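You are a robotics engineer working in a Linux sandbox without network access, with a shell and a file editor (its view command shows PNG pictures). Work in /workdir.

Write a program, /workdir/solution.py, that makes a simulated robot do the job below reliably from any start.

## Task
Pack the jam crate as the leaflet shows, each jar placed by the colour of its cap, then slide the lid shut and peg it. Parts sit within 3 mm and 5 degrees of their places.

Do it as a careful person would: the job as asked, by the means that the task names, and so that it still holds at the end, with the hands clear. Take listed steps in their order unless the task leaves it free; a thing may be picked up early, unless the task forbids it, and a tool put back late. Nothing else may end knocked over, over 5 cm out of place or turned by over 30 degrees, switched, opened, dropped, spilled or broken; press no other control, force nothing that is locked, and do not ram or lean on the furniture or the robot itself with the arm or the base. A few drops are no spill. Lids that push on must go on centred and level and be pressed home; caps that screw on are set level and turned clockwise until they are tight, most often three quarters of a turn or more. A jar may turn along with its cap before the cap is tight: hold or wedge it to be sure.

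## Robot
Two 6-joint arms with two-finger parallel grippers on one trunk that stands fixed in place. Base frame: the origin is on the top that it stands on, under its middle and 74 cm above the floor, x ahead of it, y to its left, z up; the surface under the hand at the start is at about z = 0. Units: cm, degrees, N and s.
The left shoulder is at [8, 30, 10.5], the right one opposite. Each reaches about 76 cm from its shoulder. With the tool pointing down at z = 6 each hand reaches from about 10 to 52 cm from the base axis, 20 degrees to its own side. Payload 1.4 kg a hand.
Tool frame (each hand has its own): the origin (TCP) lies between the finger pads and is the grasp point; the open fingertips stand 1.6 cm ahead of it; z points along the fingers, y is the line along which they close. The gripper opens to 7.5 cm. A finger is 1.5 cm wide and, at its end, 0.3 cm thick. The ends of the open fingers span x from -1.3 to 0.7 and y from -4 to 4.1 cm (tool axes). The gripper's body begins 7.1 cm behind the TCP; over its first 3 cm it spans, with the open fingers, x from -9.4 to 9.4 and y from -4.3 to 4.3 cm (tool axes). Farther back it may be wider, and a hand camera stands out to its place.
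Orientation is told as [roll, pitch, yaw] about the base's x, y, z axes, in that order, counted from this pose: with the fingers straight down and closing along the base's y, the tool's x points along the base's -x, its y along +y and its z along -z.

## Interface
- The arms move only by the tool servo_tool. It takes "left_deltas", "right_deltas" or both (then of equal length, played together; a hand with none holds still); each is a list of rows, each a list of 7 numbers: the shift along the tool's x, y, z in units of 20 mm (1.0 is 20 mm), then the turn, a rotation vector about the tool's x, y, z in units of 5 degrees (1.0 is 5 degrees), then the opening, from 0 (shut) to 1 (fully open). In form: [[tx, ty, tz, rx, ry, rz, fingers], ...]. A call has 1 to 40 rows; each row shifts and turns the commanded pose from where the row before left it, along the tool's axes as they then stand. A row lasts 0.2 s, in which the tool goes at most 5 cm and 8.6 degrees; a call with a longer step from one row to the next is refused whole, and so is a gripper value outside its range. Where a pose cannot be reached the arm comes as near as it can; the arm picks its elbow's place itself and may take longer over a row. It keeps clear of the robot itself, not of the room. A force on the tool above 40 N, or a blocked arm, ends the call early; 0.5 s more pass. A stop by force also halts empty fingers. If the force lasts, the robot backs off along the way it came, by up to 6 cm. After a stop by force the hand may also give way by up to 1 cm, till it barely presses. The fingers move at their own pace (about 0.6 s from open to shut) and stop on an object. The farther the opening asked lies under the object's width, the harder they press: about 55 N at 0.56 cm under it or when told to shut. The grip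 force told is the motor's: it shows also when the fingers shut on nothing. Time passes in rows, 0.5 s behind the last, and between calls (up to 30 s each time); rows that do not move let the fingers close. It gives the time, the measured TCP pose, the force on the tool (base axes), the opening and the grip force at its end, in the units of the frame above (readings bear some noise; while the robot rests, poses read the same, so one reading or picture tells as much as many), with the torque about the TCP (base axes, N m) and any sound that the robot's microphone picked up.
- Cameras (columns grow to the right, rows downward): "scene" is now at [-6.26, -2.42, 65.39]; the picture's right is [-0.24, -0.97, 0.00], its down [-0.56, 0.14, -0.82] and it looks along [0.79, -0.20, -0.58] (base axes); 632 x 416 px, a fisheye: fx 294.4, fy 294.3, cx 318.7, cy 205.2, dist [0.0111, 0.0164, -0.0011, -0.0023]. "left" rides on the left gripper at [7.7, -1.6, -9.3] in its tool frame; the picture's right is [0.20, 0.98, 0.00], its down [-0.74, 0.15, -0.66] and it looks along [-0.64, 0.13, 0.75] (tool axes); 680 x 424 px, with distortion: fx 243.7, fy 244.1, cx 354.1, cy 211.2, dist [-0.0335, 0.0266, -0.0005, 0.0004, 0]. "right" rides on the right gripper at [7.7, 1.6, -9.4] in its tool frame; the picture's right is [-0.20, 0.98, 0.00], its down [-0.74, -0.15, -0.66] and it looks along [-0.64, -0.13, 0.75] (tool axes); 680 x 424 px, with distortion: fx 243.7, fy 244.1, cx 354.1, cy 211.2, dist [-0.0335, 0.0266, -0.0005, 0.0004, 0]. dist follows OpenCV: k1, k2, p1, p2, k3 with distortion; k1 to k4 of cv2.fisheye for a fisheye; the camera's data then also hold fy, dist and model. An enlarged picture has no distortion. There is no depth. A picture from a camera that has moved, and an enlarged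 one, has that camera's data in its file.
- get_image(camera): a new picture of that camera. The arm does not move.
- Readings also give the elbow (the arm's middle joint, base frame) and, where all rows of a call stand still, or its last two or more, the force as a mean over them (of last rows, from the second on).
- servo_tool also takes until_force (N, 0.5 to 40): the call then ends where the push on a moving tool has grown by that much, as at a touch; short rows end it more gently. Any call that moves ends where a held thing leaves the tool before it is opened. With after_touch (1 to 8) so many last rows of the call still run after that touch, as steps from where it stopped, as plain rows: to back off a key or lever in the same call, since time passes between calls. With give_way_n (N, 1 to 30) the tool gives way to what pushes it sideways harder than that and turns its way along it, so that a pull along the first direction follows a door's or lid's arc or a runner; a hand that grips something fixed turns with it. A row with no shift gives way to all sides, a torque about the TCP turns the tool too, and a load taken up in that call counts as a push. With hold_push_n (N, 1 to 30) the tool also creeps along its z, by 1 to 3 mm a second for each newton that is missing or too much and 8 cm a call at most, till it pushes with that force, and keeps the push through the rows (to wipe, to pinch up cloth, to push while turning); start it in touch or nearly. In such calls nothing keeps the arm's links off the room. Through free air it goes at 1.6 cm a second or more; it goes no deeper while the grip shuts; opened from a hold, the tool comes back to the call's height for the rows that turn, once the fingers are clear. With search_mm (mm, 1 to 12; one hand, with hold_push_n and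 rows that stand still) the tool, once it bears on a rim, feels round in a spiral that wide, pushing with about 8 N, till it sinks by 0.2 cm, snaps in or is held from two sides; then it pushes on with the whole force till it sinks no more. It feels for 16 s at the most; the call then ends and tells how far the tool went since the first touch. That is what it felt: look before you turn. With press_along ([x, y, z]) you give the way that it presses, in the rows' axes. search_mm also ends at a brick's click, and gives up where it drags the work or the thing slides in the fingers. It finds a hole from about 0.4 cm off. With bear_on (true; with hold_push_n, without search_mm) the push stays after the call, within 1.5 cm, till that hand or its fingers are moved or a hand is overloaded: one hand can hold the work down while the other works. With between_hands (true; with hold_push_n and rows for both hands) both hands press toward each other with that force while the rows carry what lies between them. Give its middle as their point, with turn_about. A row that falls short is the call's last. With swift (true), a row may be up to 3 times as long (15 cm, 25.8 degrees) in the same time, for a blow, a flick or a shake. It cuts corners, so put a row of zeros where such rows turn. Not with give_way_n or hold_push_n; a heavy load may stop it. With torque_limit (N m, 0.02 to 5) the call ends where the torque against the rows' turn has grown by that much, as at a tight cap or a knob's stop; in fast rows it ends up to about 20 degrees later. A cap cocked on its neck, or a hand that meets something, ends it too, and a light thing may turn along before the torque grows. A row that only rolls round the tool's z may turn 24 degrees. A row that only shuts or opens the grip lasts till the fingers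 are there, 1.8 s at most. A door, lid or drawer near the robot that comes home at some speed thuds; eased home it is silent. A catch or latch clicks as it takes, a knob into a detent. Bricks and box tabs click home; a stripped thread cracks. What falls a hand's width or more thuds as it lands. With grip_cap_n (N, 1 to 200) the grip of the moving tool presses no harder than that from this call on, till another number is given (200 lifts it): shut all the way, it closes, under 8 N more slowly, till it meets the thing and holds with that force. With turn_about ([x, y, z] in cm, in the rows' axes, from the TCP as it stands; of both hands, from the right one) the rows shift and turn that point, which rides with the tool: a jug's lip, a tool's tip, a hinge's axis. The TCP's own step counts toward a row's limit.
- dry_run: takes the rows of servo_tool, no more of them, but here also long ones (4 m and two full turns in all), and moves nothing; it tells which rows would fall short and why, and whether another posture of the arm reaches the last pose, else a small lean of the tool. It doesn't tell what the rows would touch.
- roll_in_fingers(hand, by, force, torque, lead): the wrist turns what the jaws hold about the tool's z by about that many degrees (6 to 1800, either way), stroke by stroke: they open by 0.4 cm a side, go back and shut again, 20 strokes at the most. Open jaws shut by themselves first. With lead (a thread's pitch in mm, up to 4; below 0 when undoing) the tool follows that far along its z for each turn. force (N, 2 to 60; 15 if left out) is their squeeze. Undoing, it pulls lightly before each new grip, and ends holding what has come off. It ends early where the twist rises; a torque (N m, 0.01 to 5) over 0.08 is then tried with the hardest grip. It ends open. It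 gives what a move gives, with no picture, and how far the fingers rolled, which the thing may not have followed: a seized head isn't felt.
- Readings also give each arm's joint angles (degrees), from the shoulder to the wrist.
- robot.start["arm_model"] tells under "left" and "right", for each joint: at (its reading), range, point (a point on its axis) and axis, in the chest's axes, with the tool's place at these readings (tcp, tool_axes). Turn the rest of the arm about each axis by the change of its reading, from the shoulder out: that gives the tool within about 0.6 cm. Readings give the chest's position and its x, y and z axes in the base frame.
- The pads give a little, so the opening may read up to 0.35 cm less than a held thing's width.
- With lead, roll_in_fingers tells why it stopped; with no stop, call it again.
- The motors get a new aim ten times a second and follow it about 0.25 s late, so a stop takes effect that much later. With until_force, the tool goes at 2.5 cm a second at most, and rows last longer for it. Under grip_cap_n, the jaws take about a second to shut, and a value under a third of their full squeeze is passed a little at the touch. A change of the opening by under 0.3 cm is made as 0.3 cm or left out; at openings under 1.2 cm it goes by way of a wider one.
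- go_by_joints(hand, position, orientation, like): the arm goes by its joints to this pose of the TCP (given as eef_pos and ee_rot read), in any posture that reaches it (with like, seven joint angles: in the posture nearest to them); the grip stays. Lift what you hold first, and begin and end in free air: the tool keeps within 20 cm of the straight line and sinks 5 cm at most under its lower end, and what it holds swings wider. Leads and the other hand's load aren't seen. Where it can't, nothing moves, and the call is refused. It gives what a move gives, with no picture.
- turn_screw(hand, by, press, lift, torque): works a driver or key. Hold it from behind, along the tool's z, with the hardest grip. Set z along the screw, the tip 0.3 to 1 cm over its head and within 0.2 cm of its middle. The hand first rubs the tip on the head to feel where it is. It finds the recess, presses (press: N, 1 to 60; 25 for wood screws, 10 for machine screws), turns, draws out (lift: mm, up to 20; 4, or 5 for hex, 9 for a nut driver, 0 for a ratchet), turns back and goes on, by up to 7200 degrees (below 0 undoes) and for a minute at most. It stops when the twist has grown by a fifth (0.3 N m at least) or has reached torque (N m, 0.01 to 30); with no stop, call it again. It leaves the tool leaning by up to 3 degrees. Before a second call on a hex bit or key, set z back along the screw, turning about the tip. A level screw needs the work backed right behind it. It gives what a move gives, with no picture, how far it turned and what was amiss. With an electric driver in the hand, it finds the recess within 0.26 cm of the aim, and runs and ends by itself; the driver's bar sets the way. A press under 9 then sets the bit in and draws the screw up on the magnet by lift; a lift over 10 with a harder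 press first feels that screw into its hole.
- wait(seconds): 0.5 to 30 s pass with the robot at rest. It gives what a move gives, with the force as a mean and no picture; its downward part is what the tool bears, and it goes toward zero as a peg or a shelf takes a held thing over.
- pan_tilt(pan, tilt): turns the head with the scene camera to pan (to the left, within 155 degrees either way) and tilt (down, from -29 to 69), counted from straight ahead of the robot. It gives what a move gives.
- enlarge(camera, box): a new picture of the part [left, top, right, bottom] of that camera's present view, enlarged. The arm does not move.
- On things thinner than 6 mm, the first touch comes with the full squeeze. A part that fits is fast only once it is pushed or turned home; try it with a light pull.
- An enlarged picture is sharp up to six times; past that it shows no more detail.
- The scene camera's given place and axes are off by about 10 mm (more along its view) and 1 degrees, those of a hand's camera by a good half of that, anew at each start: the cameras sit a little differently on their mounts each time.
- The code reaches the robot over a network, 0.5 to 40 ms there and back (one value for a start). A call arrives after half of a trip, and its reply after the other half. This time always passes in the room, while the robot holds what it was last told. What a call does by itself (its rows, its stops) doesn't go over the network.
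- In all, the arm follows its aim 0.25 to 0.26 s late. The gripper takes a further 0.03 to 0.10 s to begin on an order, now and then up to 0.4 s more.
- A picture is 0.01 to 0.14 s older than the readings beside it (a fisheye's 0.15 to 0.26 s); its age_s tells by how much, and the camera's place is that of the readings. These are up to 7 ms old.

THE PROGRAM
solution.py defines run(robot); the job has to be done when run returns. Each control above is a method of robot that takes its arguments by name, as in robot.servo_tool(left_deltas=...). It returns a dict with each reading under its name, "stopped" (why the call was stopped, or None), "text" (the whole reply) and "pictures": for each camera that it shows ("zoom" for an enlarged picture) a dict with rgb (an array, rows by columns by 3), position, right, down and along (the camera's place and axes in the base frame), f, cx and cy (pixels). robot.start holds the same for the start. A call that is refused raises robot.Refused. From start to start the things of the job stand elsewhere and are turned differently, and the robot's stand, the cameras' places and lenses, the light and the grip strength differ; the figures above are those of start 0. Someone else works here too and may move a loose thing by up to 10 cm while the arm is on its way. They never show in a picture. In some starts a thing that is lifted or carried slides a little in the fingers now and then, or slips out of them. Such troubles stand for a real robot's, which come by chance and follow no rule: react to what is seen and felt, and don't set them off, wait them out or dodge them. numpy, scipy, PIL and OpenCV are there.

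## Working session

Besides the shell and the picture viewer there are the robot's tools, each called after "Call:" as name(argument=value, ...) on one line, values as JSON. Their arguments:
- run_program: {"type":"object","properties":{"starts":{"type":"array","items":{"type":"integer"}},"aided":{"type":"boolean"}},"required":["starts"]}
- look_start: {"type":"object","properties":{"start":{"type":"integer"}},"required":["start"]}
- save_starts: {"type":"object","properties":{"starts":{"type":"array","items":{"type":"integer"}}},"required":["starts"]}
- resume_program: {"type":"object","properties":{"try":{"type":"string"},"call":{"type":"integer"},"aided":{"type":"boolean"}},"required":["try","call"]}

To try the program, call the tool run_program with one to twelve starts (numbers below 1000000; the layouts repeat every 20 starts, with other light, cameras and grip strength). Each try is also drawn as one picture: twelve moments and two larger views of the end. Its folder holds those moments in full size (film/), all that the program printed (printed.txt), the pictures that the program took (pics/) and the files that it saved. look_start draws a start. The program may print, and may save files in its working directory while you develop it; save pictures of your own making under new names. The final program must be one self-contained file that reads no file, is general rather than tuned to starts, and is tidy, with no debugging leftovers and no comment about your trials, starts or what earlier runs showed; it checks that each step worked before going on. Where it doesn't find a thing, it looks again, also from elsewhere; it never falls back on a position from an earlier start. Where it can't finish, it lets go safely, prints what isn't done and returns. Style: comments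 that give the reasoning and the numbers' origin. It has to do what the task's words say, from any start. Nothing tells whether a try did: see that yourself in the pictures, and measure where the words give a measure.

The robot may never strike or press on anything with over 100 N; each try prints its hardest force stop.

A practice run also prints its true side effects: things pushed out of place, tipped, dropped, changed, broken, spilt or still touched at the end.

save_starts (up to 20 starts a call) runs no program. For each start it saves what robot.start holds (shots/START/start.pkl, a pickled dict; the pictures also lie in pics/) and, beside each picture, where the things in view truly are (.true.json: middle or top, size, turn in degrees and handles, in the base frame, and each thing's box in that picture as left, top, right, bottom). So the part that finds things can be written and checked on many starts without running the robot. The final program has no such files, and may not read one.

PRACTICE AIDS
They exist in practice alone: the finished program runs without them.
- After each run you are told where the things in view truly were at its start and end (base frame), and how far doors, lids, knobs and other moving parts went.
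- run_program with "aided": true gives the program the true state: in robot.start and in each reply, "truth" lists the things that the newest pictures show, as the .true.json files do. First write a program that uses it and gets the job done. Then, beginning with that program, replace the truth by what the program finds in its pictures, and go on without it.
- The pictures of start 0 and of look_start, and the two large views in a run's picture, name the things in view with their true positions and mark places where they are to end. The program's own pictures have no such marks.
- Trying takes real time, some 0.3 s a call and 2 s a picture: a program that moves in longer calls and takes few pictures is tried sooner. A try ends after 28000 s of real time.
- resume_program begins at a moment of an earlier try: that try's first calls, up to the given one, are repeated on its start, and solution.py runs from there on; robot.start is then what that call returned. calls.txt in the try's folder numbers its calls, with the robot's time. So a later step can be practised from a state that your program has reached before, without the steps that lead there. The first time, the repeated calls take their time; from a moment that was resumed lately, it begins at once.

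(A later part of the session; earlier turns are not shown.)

View /workdir/m.png

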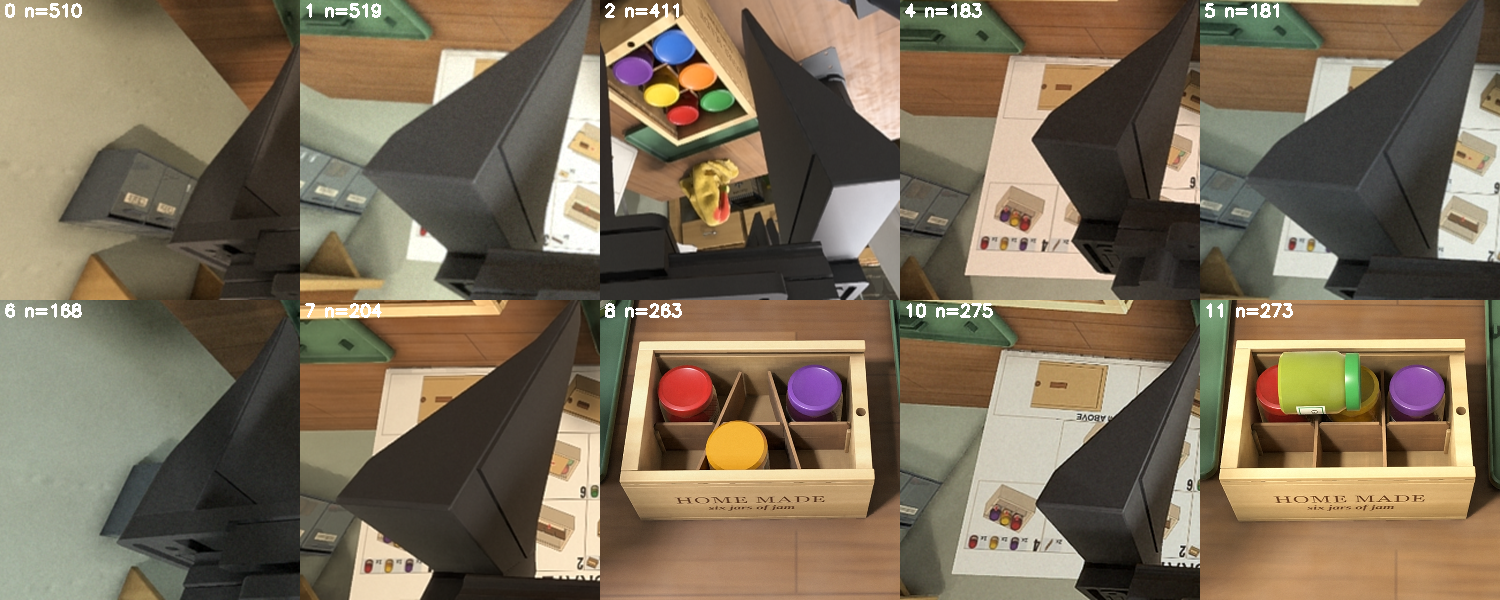

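```bash
cd /workdir && wc -l src/*.py && cat build.sh
```

```text
   59 src/a_geom.py
  270 src/b_vision.py
   70 src/c_kin.py
  136 src/d_shapes.py
  157 src/e_belief.py
  201 src/f_arm.py
   91 src/g_find.py
  404 src/h_job.py
  312 src/i_steps.py
  118 src/j_run.py
 1818 total
#!/bin/bash
cd /workdir; if [ "$1" = final ]; then cat src/*.py > solution.py; else cat src/*.py debug.py > solution.py; fi
```

```bash
cd /workdir && cat src/a_geom.py src/b_vision.py src/c_kin.py
```

```text
from itertools import product

import cv2
import numpy as np
from scipy.spatial import ConvexHull
from scipy.spatial.transform import Rotation

# ---------------------------------------------------------------- poses
# A pose is a 4 x 4 matrix; lengths are in cm and angles in degrees throughout.


def pose(position=(0, 0, 0), rotation=None):
    T = np.eye(4)
    T[:3, 3] = position
    if rotation is not None:
        T[:3, :3] = rotation
    return T


def turn(vector):
    """The rotation matrix of a rotation vector."""
    return cv2.Rodrigues(np.radians(np.asarray(vector, float)))[0]


def turn_of(rotation):
    return np.degrees(Rotation.from_matrix(rotation[:3, :3]).as_rotvec())


def nudge(six):
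    """The pose of a shift (first three numbers) and a rotation vector (last three)."""
    return pose(six[:3], turn(six[3:6]))


def six_of(T):
    return np.r_[T[:3, 3], turn_of(T)]


def flat(x, y, z=0.0, yaw=0.0):
    return pose((x, y, z), turn((0, 0, yaw)))


def inverse(T):
    return pose(-T[:3, :3].T @ T[:3, 3], T[:3, :3].T)


def carry(T, points):
    return np.asarray(points, float) @ T[:3, :3].T + T[:3, 3]


def yaw_of(T):
    return float(np.degrees(np.arctan2(T[1, 0], T[0, 0])))


def wrap(angle, period=360.0):
    return (angle + period / 2) % period - period / 2


def length(vector):
    return float(np.linalg.norm(vector))


# ---------------------------------------------------------------- pictures and edge fitting

# Strengths of edges, as the change of log brightness per px; the faintest is twice the cameras' averaged grain.
FAINT_EDGE, CLEAR_EDGE = 0.012, 0.05


class Picture:
    """One picture with its lens and the camera's pose as the robot tells it."""

    def __init__(self, data):
        self.rgb = np.ascontiguousarray(data["rgb"][:, :, :3])
        axes = np.array([data["right"], data["down"], data["along"]], float).T
        self.told = pose(data["position"], Rotation.from_matrix(axes).as_matrix())
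        self.focus = np.array([data["f"], data.get("fy", data["f"])], float)
        self.centre = np.array([data["cx"], data["cy"]], float)
        self.fisheye = data.get("model") == "fisheye"
        self.dist = np.r_[np.array(data.get("dist", []), float), np.zeros(5)][:5]
        self.size = np.array(self.rgb.shape[1::-1])
        # Logarithms make an edge in the shade count as much as one in the light.
        self.tone = np.log(cv2.GaussianBlur(self.rgb.astype(np.float32), (0, 0), 0.7) + 20.0)
        self.distances = None

    def pixels(self, points):
        """Where points, given in the camera's axes, show."""
        z = np.maximum(points[..., 2], 1e-3)
        x, y = points[..., 0] / z, points[..., 1] / z
        r2 = x * x + y * y
        k = self.dist
        if self.fisheye:
            r = np.sqrt(r2) + 1e-9
            a = np.arctan(r)
            gain = a * (1 + k[0] * a**2 + k[1] * a**4 + k[2] * a**6 + k[3] * a**8) / r
            bent = np.stack([x * gain, y * gain], -1)
        else:
            near = np.minimum(r2, 4.0)
            gain = 1 + k[0] * near + k[1] * near**2 + k[4] * near**3
            bent = np.stack([x * gain + 2 * k[2] * x * y + k[3] * (r2 + 2 * x * x),
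                             y * gain + 2 * k[3] * x * y + k[2] * (r2 + 2 * y * y)], -1)
        return bent * self.focus + self.centre

    def rays(self, pixels):
        lens = np.array([[self.focus[0], 0, self.centre[0]], [0, self.focus[1], self.centre[1]], [0, 0, 1]])
        pixels = np.asarray(pixels, float).reshape(-1, 1, 2)
        if self.fisheye:
            plain = cv2.fisheye.undistortPoints(pixels, lens, self.dist[:4])
        else:
            plain = cv2.undistortPoints(pixels, lens, self.dist)
        return np.c_[plain.reshape(-1, 2), np.ones(len(pixels))]

    def shows(self, pixels, margin=3):
        return np.all((pixels > margin) & (pixels < self.size - 1 - margin), axis=-1)

    def sample(self, pixels, layer=None):
        layer = self.tone if layer is None else layer
        grid = pixels.astype(np.float32).reshape(pixels.shape[0], -1, 2)
        values = cv2.remap(layer, grid, None, cv2.INTER_LINEAR, borderMode=cv2.BORDER_REPLICATE)
        return values.reshape(pixels.shape[:-1] + layer.shape[2:])


def hull(corners):
    """A convex solid as the planes of its faces: rows [normal, offset], below 0 inside."""
    return np.unique(ConvexHull(np.asarray(corners, float)).equations.round(5), axis=0)


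class Shape:
    """A rigid thing: lines that show as edges, and convex solids that hide what lies behind them.

    drums are upright cylinders (radius, foot, top) about the z axis, whose flanks show as edges too.
    """

    def __init__(self, lines, solids=(), drums=()):
        self.lines = [np.array(line, float) for line in lines]
        self.solids = [np.array(corners, float) for corners in solids]
        self.drums = list(drums)
        faces = [hull(corners) for corners in self.solids]
        most = max([len(f) for f in faces], default=1)
        self.faces = np.array([np.resize(f, (most, 4)) for f in faces]).reshape(-1, most, 4)
        self.corners = np.vstack(self.solids)
        self.dots = self.dotted(self.lines)

    @staticmethod
    def dotted(lines):
        """Points 0.4 mm apart along the lines, with their directions and the number of their line."""
        dots = []
        for number, line in enumerate(lines):
            for a, b in zip(line, line[1:]):
                count = max(1, int(length(b - a) / 0.04))
                points = a + np.outer((np.arange(count) + 0.5) / count, b - a)
                dots.append(np.c_[points, np.tile([*(b - a) / length(b - a), number], (count, 1))])
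        return np.vstack(dots) if dots else np.zeros((0, 7))

    def flanks(self, eye):
        lines = []
        for radius, foot, top in self.drums:
            if length(eye[:2]) > 1.05 * radius:
                for sign in (1, -1):
                    angle = np.arctan2(eye[1], eye[0]) + sign * np.arccos(radius / length(eye[:2]))
                    lines.append(np.array([(radius * np.cos(angle), radius * np.sin(angle), z) for z in (foot, top)]))
        return self.dotted(lines) + [0, 0, 0, 0, 0, 0, len(self.lines)]

    def hides(self, eye, points, margin):
        """Which points lie behind the solids, grown by margin, as seen from eye."""
        if len(self.faces) == 0 or len(points) == 0:
            return np.zeros(len(points), bool)
        room = margin - self.faces[..., 3] - self.faces[..., :3] @ eye
        rate = np.tensordot(points - eye, self.faces[..., :3], (1, 2)) + 1e-12
        meet = room / rate
        enter, leave = np.where(rate < 0, meet, -np.inf).max(-1), np.where(rate > 0, meet, np.inf).min(-1)
        return ((enter < leave) & (enter < 1) & (leave > 0)).any(1)

    def samples(self, picture, T, spacing, screens=()):
        """Points about spacing px apart on the edges that show, with their directions and line numbers.

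        screens are other things that may stand in front, as (shape, pose in the camera, margin).
        """
        eye = inverse(T)[:3, 3]
        dots = np.vstack([self.dots, self.flanks(eye)])
        seen = carry(T, dots[:, :3])
        pixels = picture.pixels(seen)
        step = np.linalg.norm(np.diff(pixels, axis=0, prepend=pixels[:1]), axis=1)
        step[np.diff(dots[:, 6], prepend=-1) != 0] = 0
        cell = np.cumsum(np.minimum(step, spacing)) // spacing
        keep = (np.diff(cell, prepend=0) > 0) & (seen[:, 2] > 1.5) & picture.shows(pixels)
        keep[keep] = ~self.hides(eye, dots[keep, :3], -0.02)
        for shape, S, margin in screens:
            back = inverse(S)
            keep[keep] = ~shape.hides(back[:3, 3], carry(back, seen[keep]), margin)
        return dots[keep, :3], dots[keep, 3:6], dots[keep, 6].astype(int)


def outline(picture, T, points, directions):
    """The pixels of edge points and the edges' unit normals there."""
    pixels = picture.pixels(carry(T, points))
    along = picture.pixels(carry(T, points + 0.02 * directions)) - pixels
    along /= np.linalg.norm(along, axis=-1, keepdims=True) + 1e-9
    return pixels, np.stack([-along[..., 1], along[..., 0]], -1)


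def crossings(picture, pixels, normals, reach):
    """The edges met within reach px along each normal: their offsets and strengths (0 where none)."""
    steps = np.arange(-np.ceil(reach) - 2, np.ceil(reach) + 2.1, 0.5)
    along = np.stack([normals[:, 1], -normals[:, 0]], -1)
    line = pixels[:, None] + steps[None, :, None] * normals[:, None]
    # Five lines side by side average out the grain and weaken edges that run another way.
    # Blur mixes light, so an edge lies where the light changes most; that goes with the square of a pixel's value.
    light = sum(np.exp(2 * picture.sample(line + side * along[:, None])) for side in (-3, -1.5, 0, 1.5, 3))
    rise = light[:, 2:] - light[:, :-2]
    slope = np.sqrt((rise**2).mean(-1))
    strength = np.sqrt(((rise / light[:, 1:-1]) ** 2).mean(-1))[:, 1:-1] / 2
    before, here, after = slope[:, :-2], slope[:, 1:-1], slope[:, 2:]
    peak = (here > before) & (here >= after) & (strength > FAINT_EDGE) & picture.shows(line[:, 2:-2], 1)
    offsets = steps[2:-2] + 0.25 * (before - after) / np.minimum(before - 2 * here + after, -1e-9) * peak
    return offsets, strength * peak


class Sight:
    """One shape in one picture; place(x) gives its pose in the camera for the unknowns x."""

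    def __init__(self, picture, shape, place, screens=None, spacing=5.0):
        self.picture, self.shape, self.place, self.spacing = picture, shape, place, spacing
        self.screens = screens or (lambda x: ())

    def samples(self, x, spacing=None):
        return self.shape.samples(self.picture, self.place(x), spacing or self.spacing, self.screens(x))


def refine(sight, x, spread):
    """Pull a shape's edges onto the picture's, within ever fewer px. spread is the covariance of x about zero.

    Returns x, its covariance, the share of its edge points that found an edge and how many there were.
    """
    picture, prior = sight.picture, np.linalg.inv(spread)
    for reach in (7, 5, 3, 2):
        points, directions, number = sight.samples(x)
        if len(points) == 0:
            return x, spread, (0.0, 0)
        pixels, normals = outline(picture, sight.place(x), points, directions)
        slopes = np.stack([((picture.pixels(carry(sight.place(x + 1e-3 * e), points)) - pixels) * normals).sum(1) / 1e-3
                           for e in np.eye(len(x))], 1)
        offsets, strengths = crossings(picture, pixels, normals, reach)
        # The points of one edge share its error (bevel, shadow), so long edges are weighted down.
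        weight = 1 / np.sqrt(1 + np.bincount(number)[number] / 4)
        move, rows = np.zeros(len(x)), np.arange(len(points))
        for width in (0.6 * reach, 0.45 * reach, 0.35 * reach, 0.35 * reach):
            misses = (offsets - (slopes @ move)[:, None]) / width
            likings = np.minimum(strengths / CLEAR_EDGE, 1.5) * np.exp(-0.5 * misses**2)
            liking, offset = likings.max(1), offsets[rows, likings.argmax(1)]
            trust = weight * np.minimum(liking, 1) / max(0.5, 0.5 * width) ** 2
            stiffness = prior + slopes.T @ (slopes * trust[:, None])
            move = np.linalg.solve(stiffness, slopes.T @ (trust * offset) - prior @ x)
        x = x + move
    return x, np.linalg.inv(stiffness), (float(np.minimum(2 * liking, 1).mean()), len(points))


def edge_distances(picture):
    """For each of 12 edge directions, how many px it is to the nearest such edge."""
    if picture.distances is None:
        dx = cv2.Sobel(picture.tone, cv2.CV_32F, 1, 0, scale=1 / 8)
        dy = cv2.Sobel(picture.tone, cv2.CV_32F, 0, 1, scale=1 / 8)
        strongest = (dx * dx + dy * dy).argmax(-1)[..., None]
        dx, dy = (cv2.GaussianBlur(np.take_along_axis(d, strongest, -1)[..., 0], (0, 0), 0.7) for d in (dx, dy))
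        lines = cv2.Canny((dx * 2000).astype(np.int16), (dy * 2000).astype(np.int16),
                          2000 * 1.3 * FAINT_EDGE, 2000 * 2.5 * FAINT_EDGE, L2gradient=True) > 0
        angle = np.degrees(np.arctan2(dy, dx))
        picture.distances = np.stack([
            cv2.distanceTransform((~(lines & (np.abs(wrap(angle - 15 * k, 180)) < 14))).astype(np.uint8),
                                  cv2.DIST_L2, 3) for k in range(12)])
    return picture.distances


def nearness(picture, points, normals, width):
    """How well edge points (camera axes, guesses by points) lie on edges of their direction, from 0 to 1."""
    way = np.round(np.degrees(np.arctan2(normals[:, 1], normals[:, 0])) / 15).astype(int) % 12
    pixels = picture.pixels(points)
    at = np.clip(pixels + 0.5, 0, picture.size - 1).astype(int)
    near = 1 / (1 + (edge_distances(picture)[way, at[..., 1], at[..., 0]] / width) ** 2)
    return np.where(picture.shows(pixels), near, 0.3).mean(-1)


def sift(sight, spread, centre, random):
    """The five best of many random guesses round a centre, and by how many px such guesses scatter."""
    picture, root = sight.picture, np.linalg.cholesky(spread)
    points, directions, _ = sight.samples(centre, 6)
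    if len(points) < 8:
        return [], 0.0
    thin = slice(None, None, 1 + len(points) // 130)
    points, directions = points[thin], directions[thin]
    # The pose is linear enough in the unknowns to shift the points by their slopes.
    middle = carry(sight.place(centre), points)
    slopes = np.stack([(carry(sight.place(centre + 1e-2 * e), points) - middle) / 1e-2 for e in root.T])
    base, normals = outline(picture, sight.place(centre), points, directions)
    wobble = np.sqrt(sum((((picture.pixels(middle + 0.1 * s) - base) * normals).sum(1) / 0.1) ** 2 for s in slopes))
    wobble = max(float(np.median(wobble)), 2.0)

    def scores(guesses, width):
        oddness = ((guesses + np.linalg.solve(root, centre)) ** 2).sum(1)
        return nearness(picture, middle + np.tensordot(guesses, slopes, 1), normals, width) - 0.002 * oddness

    guesses = 1.2 * random.standard_normal((3000, len(centre)))
    guesses = guesses[np.argsort(-scores(guesses, max(wobble / 3, 2.0)))[:60]]
    for stride in (0.5, 0.4, 0.3, 0.22, 0.16, 0.12, 0.09, 0.06, 0.04):
        steps = random.standard_normal((len(guesses), 40, len(centre))) * random.uniform(0.2, 1, (len(guesses), 40, 1))
        offspring = guesses[:, None] + stride * steps
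        offspring[:, 0] = guesses
        marks = scores(offspring.reshape(-1, len(centre)), max(0.6 * stride * wobble, 1.5)).reshape(len(guesses), -1)
        guesses = offspring[np.arange(len(guesses)), marks.argmax(1)]
        guesses = guesses[np.argsort(-marks.max(1))[:int(0.78 * len(guesses))]]
    return list(centre + guesses[:5] @ root.T), wobble


def search(sight, spread):
    """Find a shape whose place is known only roughly: refine the likeliest guesses and take the best.

    Where it may be far off, a part of its outline can pass for the whole; so the sifting is repeated from there.
    """
    random = np.random.default_rng(0)
    best = np.zeros(len(spread))
    expected, results = max(len(sight.samples(best)[0]), 1), []
    for _ in range(5):
        guesses, wobble = sift(sight, spread, best, random)
        for guess in [best, *guesses]:
            x, covariance, (share, count) = refine(sight, guess, spread)
            merit = share * min(1, count / (0.6 * expected)) - 0.002 * x @ np.linalg.solve(spread, x)
            results.append((merit, x, covariance, share, count))
        _, best, covariance, share, count = max(results, key=lambda result: result[0])
        if wobble < 12:
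            break
    return best, covariance, (share, count)


# ---------------------------------------------------------------- arm geometry

DOWN = np.diag([-1.0, 1.0, -1.0])  # the tool's axes when it points straight down


def tool_pose(position, heading=0.0, lean=0.0):
    """The tool pointing down, turned by heading, its fingers swung forward (away from its camera) by lean."""
    return pose(position, turn((0, 0, heading)) @ turn((0, -lean, 0)) @ DOWN)


class Chain:
    """One arm's joints, from robot.start["arm_model"]."""

    def __init__(self, start, side):
        model = start["arm_model"][side]
        self.real = [i for i, axis in enumerate(model["axis"]) if length(axis) > 0.5]
        chest = pose(start["chest position"], np.array(start["chest axes"], float).T)
        self.rest = np.array(model["at"], float)[self.real]
        self.limits = np.array(model["range"], float)[self.real]
        self.points = carry(chest, np.array(model["point"])[self.real])
        axes = np.array(model["axis"], float)[self.real] @ chest[:3, :3].T
        self.axes = axes / np.linalg.norm(axes, axis=1, keepdims=True)
        self.tool = chest @ pose(model["tcp"], Rotation.from_matrix(np.array(model["tool_axes"]).T).as_matrix())
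        self.foot = self.points[0, :2]

    def forward(self, angles):
        """The tool's pose, and each joint's axis and a point on it."""
        T, axes, points = np.eye(4), [], []
        for axis, point, change in zip(self.axes, self.points, angles - self.rest):
            axes.append(T[:3, :3] @ axis)
            points.append(carry(T, point))
            rotation = turn(axis * change)
            T = T @ pose(point - rotation @ point, rotation)
        return T @ self.tool, np.array(axes), np.array(points)

    def levers(self, angles, point):
        """Each joint's lever, in units of 10 cm, for a weight at this point of the tool."""
        T, axes, points = self.forward(angles)
        reach = carry(T, point) - points
        return (axes[:, 1] * reach[:, 0] - axes[:, 0] * reach[:, 1]) / 10

    def solve(self, T, guess=None):
        """Joint angles for a pose, or None. A turn of one degree counts like 0.3 cm."""
        angles = (self.rest if guess is None else guess).copy()
        for _ in range(80):
            now, axes, points = self.forward(angles)
            miss = np.r_[T[:3, 3] - now[:3, 3], 0.3 * turn_of(T @ inverse(now))]
            if length(miss) < 1e-3:
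                return angles
            slopes = np.vstack([np.radians(np.cross(axes, now[:3, 3] - points).T), 0.3 * axes.T])
            step = np.linalg.solve(slopes.T @ slopes + 1e-5 * np.eye(6), slopes.T @ miss)
            angles += step * min(1, 20 / np.abs(step).max())
        return None

    def seed(self, T):
        """A first guess at the joint angles for a pose with the tool about down."""
        bearing = self.bearing(T[:3, 3])
        heading = np.degrees(np.arctan2(T[1, 1], T[0, 1])) - 90
        mirror = np.sign(self.axes[0, 2])
        return np.array([mirror * bearing, *self.rest[1:5], mirror * wrap(bearing - heading)])

    def room(self, angles):
        """Degrees left to the nearest joint limit."""
        return float(np.minimum(angles - self.limits[:, 0], self.limits[:, 1] - angles).min())

    def bearing(self, point):
        """The direction from the arm's foot to a point."""
        return float(np.degrees(np.arctan2(point[1] - self.foot[1], point[0] - self.foot[0])))
```

```bash
cd /workdir && cat src/d_shapes.py src/e_belief.py
```

```text
# ---------------------------------------------------------------- the things' shapes
# The sizes are measured on the parts. Each thing's origin is the middle of its foot.


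def block(x0, x1, y0, y1, z0, z1):
    return [(x, y, z) for x in (x0, x1) for y in (y0, y1) for z in (z0, z1)]


def sides(corners):
    return list(zip(corners, corners[1:] + corners[:1]))


def rectangle(x0, x1, y0, y1, z):
    return [(x0, y0, z), (x1, y0, z), (x1, y1, z), (x0, y1, z)]


def block_edges(x0, x1, y0, y1, z0, z1):
    foot, top = rectangle(x0, x1, y0, y1, z0), rectangle(x0, x1, y0, y1, z1)
    return sides(foot) + sides(top) + list(zip(foot, top))


def ring(radius, z, x=0.0, count=32):
    return [(x + radius * np.cos(a), radius * np.sin(a), z) for a in np.linspace(0, 2 * np.pi, count + 1)]


def drum(radius, foot, top):
    return ring(radius, foot, count=12) + ring(radius, top, count=12)


# The crate's +x end is the open one: its wall stops at the sill, under the lips that form the lid's groove.
CRATE_X, CRATE_Y, RIM = 10.5, 7.05, 8.97
INNER_X, INNER_Y, FLOOR = 9.1, 6.06, 0.6
SILL, LIP = 7.83, 8.45
GUIDE_TOP = 5.0
PEG_X = 9.8
CELL_X, CELL_Y, NOTCH_X = 6.1, 3.05, 3.05
DIVIDER_TALL, DIVIDER_THICK = 5.2, 0.3
LID_X, LID_Y, LID_THICK, LID_HOLE_X = 9.75, 6.4, 0.5, 9.05
HANDLE = (0.33, 5.27, -0.76, 0.76, LID_THICK, 2.25)
JAR_RADIUS, JAR_TALL, CAP_RADIUS, CAP_FOOT = 2.7, 6.8, 2.5, 5.6
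PEG_TALL, PEG_RADIUS, HEAD_RADIUS, HEAD_FOOT = 3.7, 0.4, 0.8, 1.95
TRAY_FLOOR = 0.4


def crate_shape():
    X, Y, x, y = CRATE_X, CRATE_Y, INNER_X, INNER_Y
    lines = sides(rectangle(-X, X, -Y, Y, 0)) + sides(rectangle(-x, x, -y, y, FLOOR)) + [ring(0.45, SILL, PEG_X)]
    lines += [((-X, -Y, RIM), (-X, Y, RIM)), ((-x, -y, RIM), (-x, y, RIM)),
              ((X, -y, SILL), (X, y, SILL)), ((x, -y, SILL), (x, y, SILL))]
    for s in (1, -1):
        lines += [((-X, s * Y, RIM), (X, s * Y, RIM)), ((-x, s * y, RIM), (X, s * y, RIM)),
                  ((X, s * y, RIM), (X, s * Y, RIM)), ((-x, s * y, LIP), (X, s * y, LIP)),
                  ((-x, s * y, SILL), (x, s * y, SILL))]
        lines += [((end * X, s * Y, 0), (end * X, s * Y, RIM)) for end in (1, -1)]
        lines += [((end * x, s * y, FLOOR), (end * x, s * y, SILL)) for end in (1, -1)]
    return Shape(lines, [block(-X, X, -Y, Y, 0, FLOOR), block(-X, X, y, Y, 0, RIM), block(-X, X, -Y, -y, 0, RIM),
                         block(-X, -x, -Y, Y, 0, RIM), block(x, X, -Y, Y, 0, SILL)])


def divider_shape(half, cuts, cut_foot, cut_top):
    """A plate in the x-z plane with cuts 0.4 wide, whose mouths flare to 1.0."""
    t, tall, lines = DIVIDER_THICK / 2, DIVIDER_TALL, []
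    for y in (t, -t):
        for z in (0, tall):
            open_here = cuts if z in (cut_foot, cut_top) else ()
            stops = [0.35 - half] + [x + s for x in open_here for s in (-0.5, 0.5)] + [half - 0.35]
            lines += [((a, y, z), (b, y, z)) for a, b in zip(stops[::2], stops[1::2])]
        lines += [((x, y, 0.35), (x, y, tall - 0.35)) for x in (half, -half)]
        lines += [((x + s, y, cut_foot + 0.3), (x + s, y, cut_top - 0.3)) for x in cuts for s in (0.16, -0.16)]
    return Shape(lines, [block(-half, half, -t, t, 0, tall)])


def lid_shape():
    """The nose, at -x, is narrowed by 0.4 a side over 0.8."""
    def edge(z):
        return [(LID_X, LID_Y, z), (0.8 - LID_X, LID_Y, z), (-LID_X, LID_Y - 0.4, z),
                (-LID_X, 0.4 - LID_Y, z), (0.8 - LID_X, -LID_Y, z), (LID_X, -LID_Y, z)]
    return Shape(sides(edge(0)) + sides(edge(LID_THICK)) + block_edges(*HANDLE) + [ring(0.45, LID_THICK, LID_HOLE_X)],
                 [edge(0) + edge(LID_THICK), block(*HANDLE)])


def jar_shape():
    """Its edges are rounded, and they show about 0.3 mm wider than they are."""
    glass, cap, top = JAR_RADIUS + 0.03, CAP_RADIUS + 0.02, JAR_TALL - 0.16
    return Shape([ring(cap, top), ring(2.1, JAR_TALL), ring(cap, CAP_FOOT + 0.04), ring(glass, 0.35)],
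                 [drum(glass, 0.05, 4.8), drum(cap, 4.8, top)], [(glass, 0.35, 4.6), (cap, CAP_FOOT, top)])


def peg_shape():
    shaft, head = (PEG_RADIUS, 0, HEAD_FOOT), (HEAD_RADIUS, HEAD_FOOT, PEG_TALL - 0.33)
    return Shape([ring(HEAD_RADIUS, head[2]), ring(0.5, PEG_TALL), ring(HEAD_RADIUS, HEAD_FOOT), ring(PEG_RADIUS, 0)],
                 [drum(*shaft), drum(*head) + ring(0.5, PEG_TALL, count=12)], [shaft, head])


def finger_shape(gap):
    """Both fingers in the tool's frame: wedges, straight on the camera's side and flaring on the far one."""
    lines, solids = [], [block(-9.4, 2.0, -7, 7, -14, -7.1)]
    for s in (1, -1):
        far = [(x, s * (gap / 2 + 0.045 * (1.6 - z)), z)
               for x, z in ((-0.36, 1.6), (-1.49, 0.6), (-2.55, -0.6), (-3.77, -2.1), (-4.95, -3.5))]
        near = [(0.7 + 0.008 * (1.6 - z), s * (gap / 2 + thick), z)
                for thick, z in ((0.276, 1.6), (0.457, 0.6), (0.648, -0.6), (0.896, -1.5), (1.312, -2.5), (1.8, -3.7))]
        tip = (0.7, s * gap / 2, 1.6)
        lines += list(zip(far, far[1:])) + list(zip(near, near[1:])) + [(tip, far[0]), (tip, near[0])]
        root = [(x, s * (gap / 2 + y), -7.1) for x in (0.8, -8.5) for y in (0.2, 3.2)]
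        for part in (near[:4] + far[:4], near[3:] + far[3:] + root):
            solids.append(part + [(x, s * gap / 2, z) for x, _, z in part if x > 0] +
                          [(x, y + 0.25 * s, z) for x, y, z in part if x < 0])
    return Shape(lines, solids)


def limb_shape(joints, radius):
    """An arm, roughly, as far as it hides things: a bar from each of these points to the next."""
    cube = np.array(block(*[-radius, radius] * 3)) * 0.7
    ball = np.vstack([cube, np.eye(3) * radius, -np.eye(3) * radius])
    return Shape([], [np.vstack([a + ball, b + ball]) for a, b in zip(joints, joints[1:])])


def tray_shape(x, y, tall):
    """The straight parts of a tray's rim; its corners are rounded over 2 cm."""
    lines = []
    z = tall - 0.1
    for inset in (0, 0.4):
        lines += [((2 - x, s * (y - inset), z), (x - 2, s * (y - inset), z)) for s in (1, -1)]
        lines += [((s * (x - inset), 2 - y, z), (s * (x - inset), y - 2, z)) for s in (1, -1)]
    return Shape(lines, [block(-x, x, -y, y, 0, TRAY_FLOOR), block(-x, x, y - 0.4, y, 0, tall - 0.1),
                         block(-x, x, -y, 0.4 - y, 0, tall - 0.1), block(x - 0.4, x, -y, y, 0, tall - 0.1),
                         block(-x, 0.4 - x, -y, y, 0, tall - 0.1)])


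def joined(pieces):
    """One shape from (shape, pose) pairs."""
    return Shape([carry(T, line) for shape, T in pieces for line in shape.lines],
                 [carry(T, solid) for shape, T in pieces for solid in shape.solids])


# ---------------------------------------------------------------- what the robot believes


def scatter(sigmas, pivot):
    """The covariance of a small shift and a small turn about a pivot."""
    lever = np.eye(6)
    lever[:3, 3:] = np.radians(np.cross(pivot, np.eye(3))).T
    return (lever * np.square(sigmas)) @ lever.T


class Belief:
    """One Kalman filter over all small errors: those of the cameras, of the arms and of the things' poses.

    The readings are some degrees off, so every picture also serves to calibrate the arm that took it.
    """

    def __init__(self):
        self.x, self.spread = np.zeros(0), np.zeros((0, 0))

    def add(self, sigmas):
        part = len(self.x) + np.arange(len(sigmas))
        self.x, self.spread = np.pad(self.x, (0, len(part))), np.pad(self.spread, (0, len(part)))
        self.fade(part, 0.0, sigmas)
        return part

    def fade(self, part, keep, sigmas):
        """Forget all but the share keep of what is known about these unknowns."""
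        self.x[part] *= keep
        self.spread[part] *= keep
        self.spread[:, part] *= keep
        self.spread[part, part] += (1 - keep**2) * np.square(sigmas)

    def slopes(self, function, parts):
        here = function(self.x)
        slopes = np.zeros((len(here), len(self.x)))
        for i in np.unique(parts):
            x = self.x.copy()
            x[i] += 0.01
            slopes[:, i] = (function(x) - here) / 0.01
        return slopes

    def learn(self, slopes, stiffness, pull):
        """Take in a measurement in information form, which may leave some directions unmeasured."""
        link = self.spread @ slopes.T
        gain = link @ np.linalg.inv(np.eye(len(pull)) + stiffness @ slopes @ link)
        self.x = self.x + gain @ pull
        self.spread = self.spread - gain @ stiffness @ link.T
        self.spread = (self.spread + self.spread.T) / 2

    def assume(self, function, parts, sigmas):
        """Take in that function(x) is zero within sigmas."""
        stiffness = np.diag(1 / np.square(sigmas))
        self.learn(self.slopes(function, parts), stiffness, -stiffness @ function(self.x))


class Frame:
    """A pose that is known up to a small error and rides on a parent (None: on the table)."""

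    def __init__(self, belief, parent=None, rest=None, sigmas=(0,) * 6):
        self.belief, self.parent, self.rest = belief, parent, rest
        self.own, self.pivot = belief.add(sigmas), np.zeros(3)

    @property
    def parts(self):
        return self.own if self.parent is None else np.r_[self.own, self.parent.parts]

    @property
    def known(self):
        return self.rest is not None and getattr(self.parent, "known", True)

    def pose(self, x=None):
        x = self.belief.x if x is None else x
        T = self.rest @ nudge(x[self.own])
        return T if self.parent is None else self.parent.pose(x) @ T

    def seen_from(self, other, x=None):
        return self.pose(x) if other is None else inverse(other.pose(x)) @ self.pose(x)

    def linked(self, other):
        """The pose as seen from the other frame, and how it changes with the unknowns."""
        T = self.seen_from(other)
        back = inverse(T)
        parts = self.parts if other is None else np.r_[self.parts, other.parts]
        return T, self.belief.slopes(lambda x: six_of(back @ self.seen_from(other, x)), parts)

    def put(self, parent, T, sigmas):
        self.parent, self.rest = parent, T
        self.belief.fade(self.own, 0.0, sigmas)

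    def loosen(self, sigmas):
        self.belief.spread[np.ix_(self.own, self.own)] += scatter(sigmas, self.pivot)

    def respin(self, angle):
        """Turn the frame of a symmetrical thing about its z."""
        spin = flat(0, 0, 0, angle)
        self.rebase(self.parent, self.seen_from(self.parent) @ spin,
                    np.kron(np.eye(2), spin[:3, :3].T) @ self.linked(self.parent)[1])

    def hang_on(self, parent):
        """Ride on another parent from now on, with all that is known so far."""
        self.rebase(parent, *self.linked(parent))

    def rebase(self, parent, rest, slopes):
        change = np.eye(len(self.belief.x))
        change[self.own] = slopes
        self.belief.spread = change @ self.belief.spread @ change.T
        self.belief.x[self.own] = 0
        self.parent, self.rest = parent, rest

    def assume(self, other, miss, sigmas):
        """Take in that miss(pose as seen from other) is zero within sigmas."""
        parts = self.parts if other is None else np.r_[self.parts, other.parts]
        self.belief.assume(lambda x: np.array(miss(self.seen_from(other, x)), float), parts, sigmas)


class Thing(Frame):
    """A frame with a shape; roughness tells how many times less exact than usual that shape is."""

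    def __init__(self, belief, name, shape, roughness=1.0):
        super().__init__(belief)
        self.name, self.shape, self.roughness = name, shape, roughness


# Bevels and shading shift the edges that a picture shows by about 0.3 mm, however sharp it is.
FIT_FLOOR = np.diag(np.square([0.03, 0.03, 0.03, 0.12, 0.12, 0.12]))


class Fit:
    """A thing's pose in one picture; accept() hands it to the belief.

    leeway (six sigmas) lets the thing have moved.
    share tells how much of its outline was found, oddness how far that was from what was believed.
    """

    def __init__(self, thing, camera, picture, screens, leeway):
        self.thing, self.leeway = thing, leeway
        T, self.slopes = thing.linked(camera)
        floor = FIT_FLOOR * thing.roughness**2
        self.prior = self.slopes @ thing.belief.spread @ self.slopes.T + scatter(leeway, thing.pivot) + floor
        # An outline that shows half a pixel too wide makes a small thing seem nearer.
        eye = inverse(T)[:3, 3] - thing.shape.corners.mean(0)
        breadth = np.ptp(thing.shape.corners[:, :2], axis=0).max()
        blur = np.r_[eye, 0, 0, 0] * (0.03 + 0.5 * length(eye) / picture.focus[0]) / breadth
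        self.floor = floor + np.outer(blur, blur)
        sight = Sight(picture, thing.shape, lambda x: T @ nudge(x), lambda x: screens)
        self.shift, self.spread, (self.share, self.count) = search(sight, self.prior)
        self.oddness = float(self.shift @ np.linalg.solve(self.prior, self.shift))
        self.pose, self.merit = T @ nudge(self.shift), self.share - 0.004 * self.oddness

    def accept(self):
        self.thing.loosen(self.leeway)
        sharp = np.linalg.inv(self.spread)
        stiffness = sharp - np.linalg.inv(self.prior)
        blunt = np.linalg.inv(np.eye(6) + stiffness @ self.floor)
        self.thing.belief.learn(self.slopes, blunt @ stiffness, blunt @ sharp @ self.shift)
```

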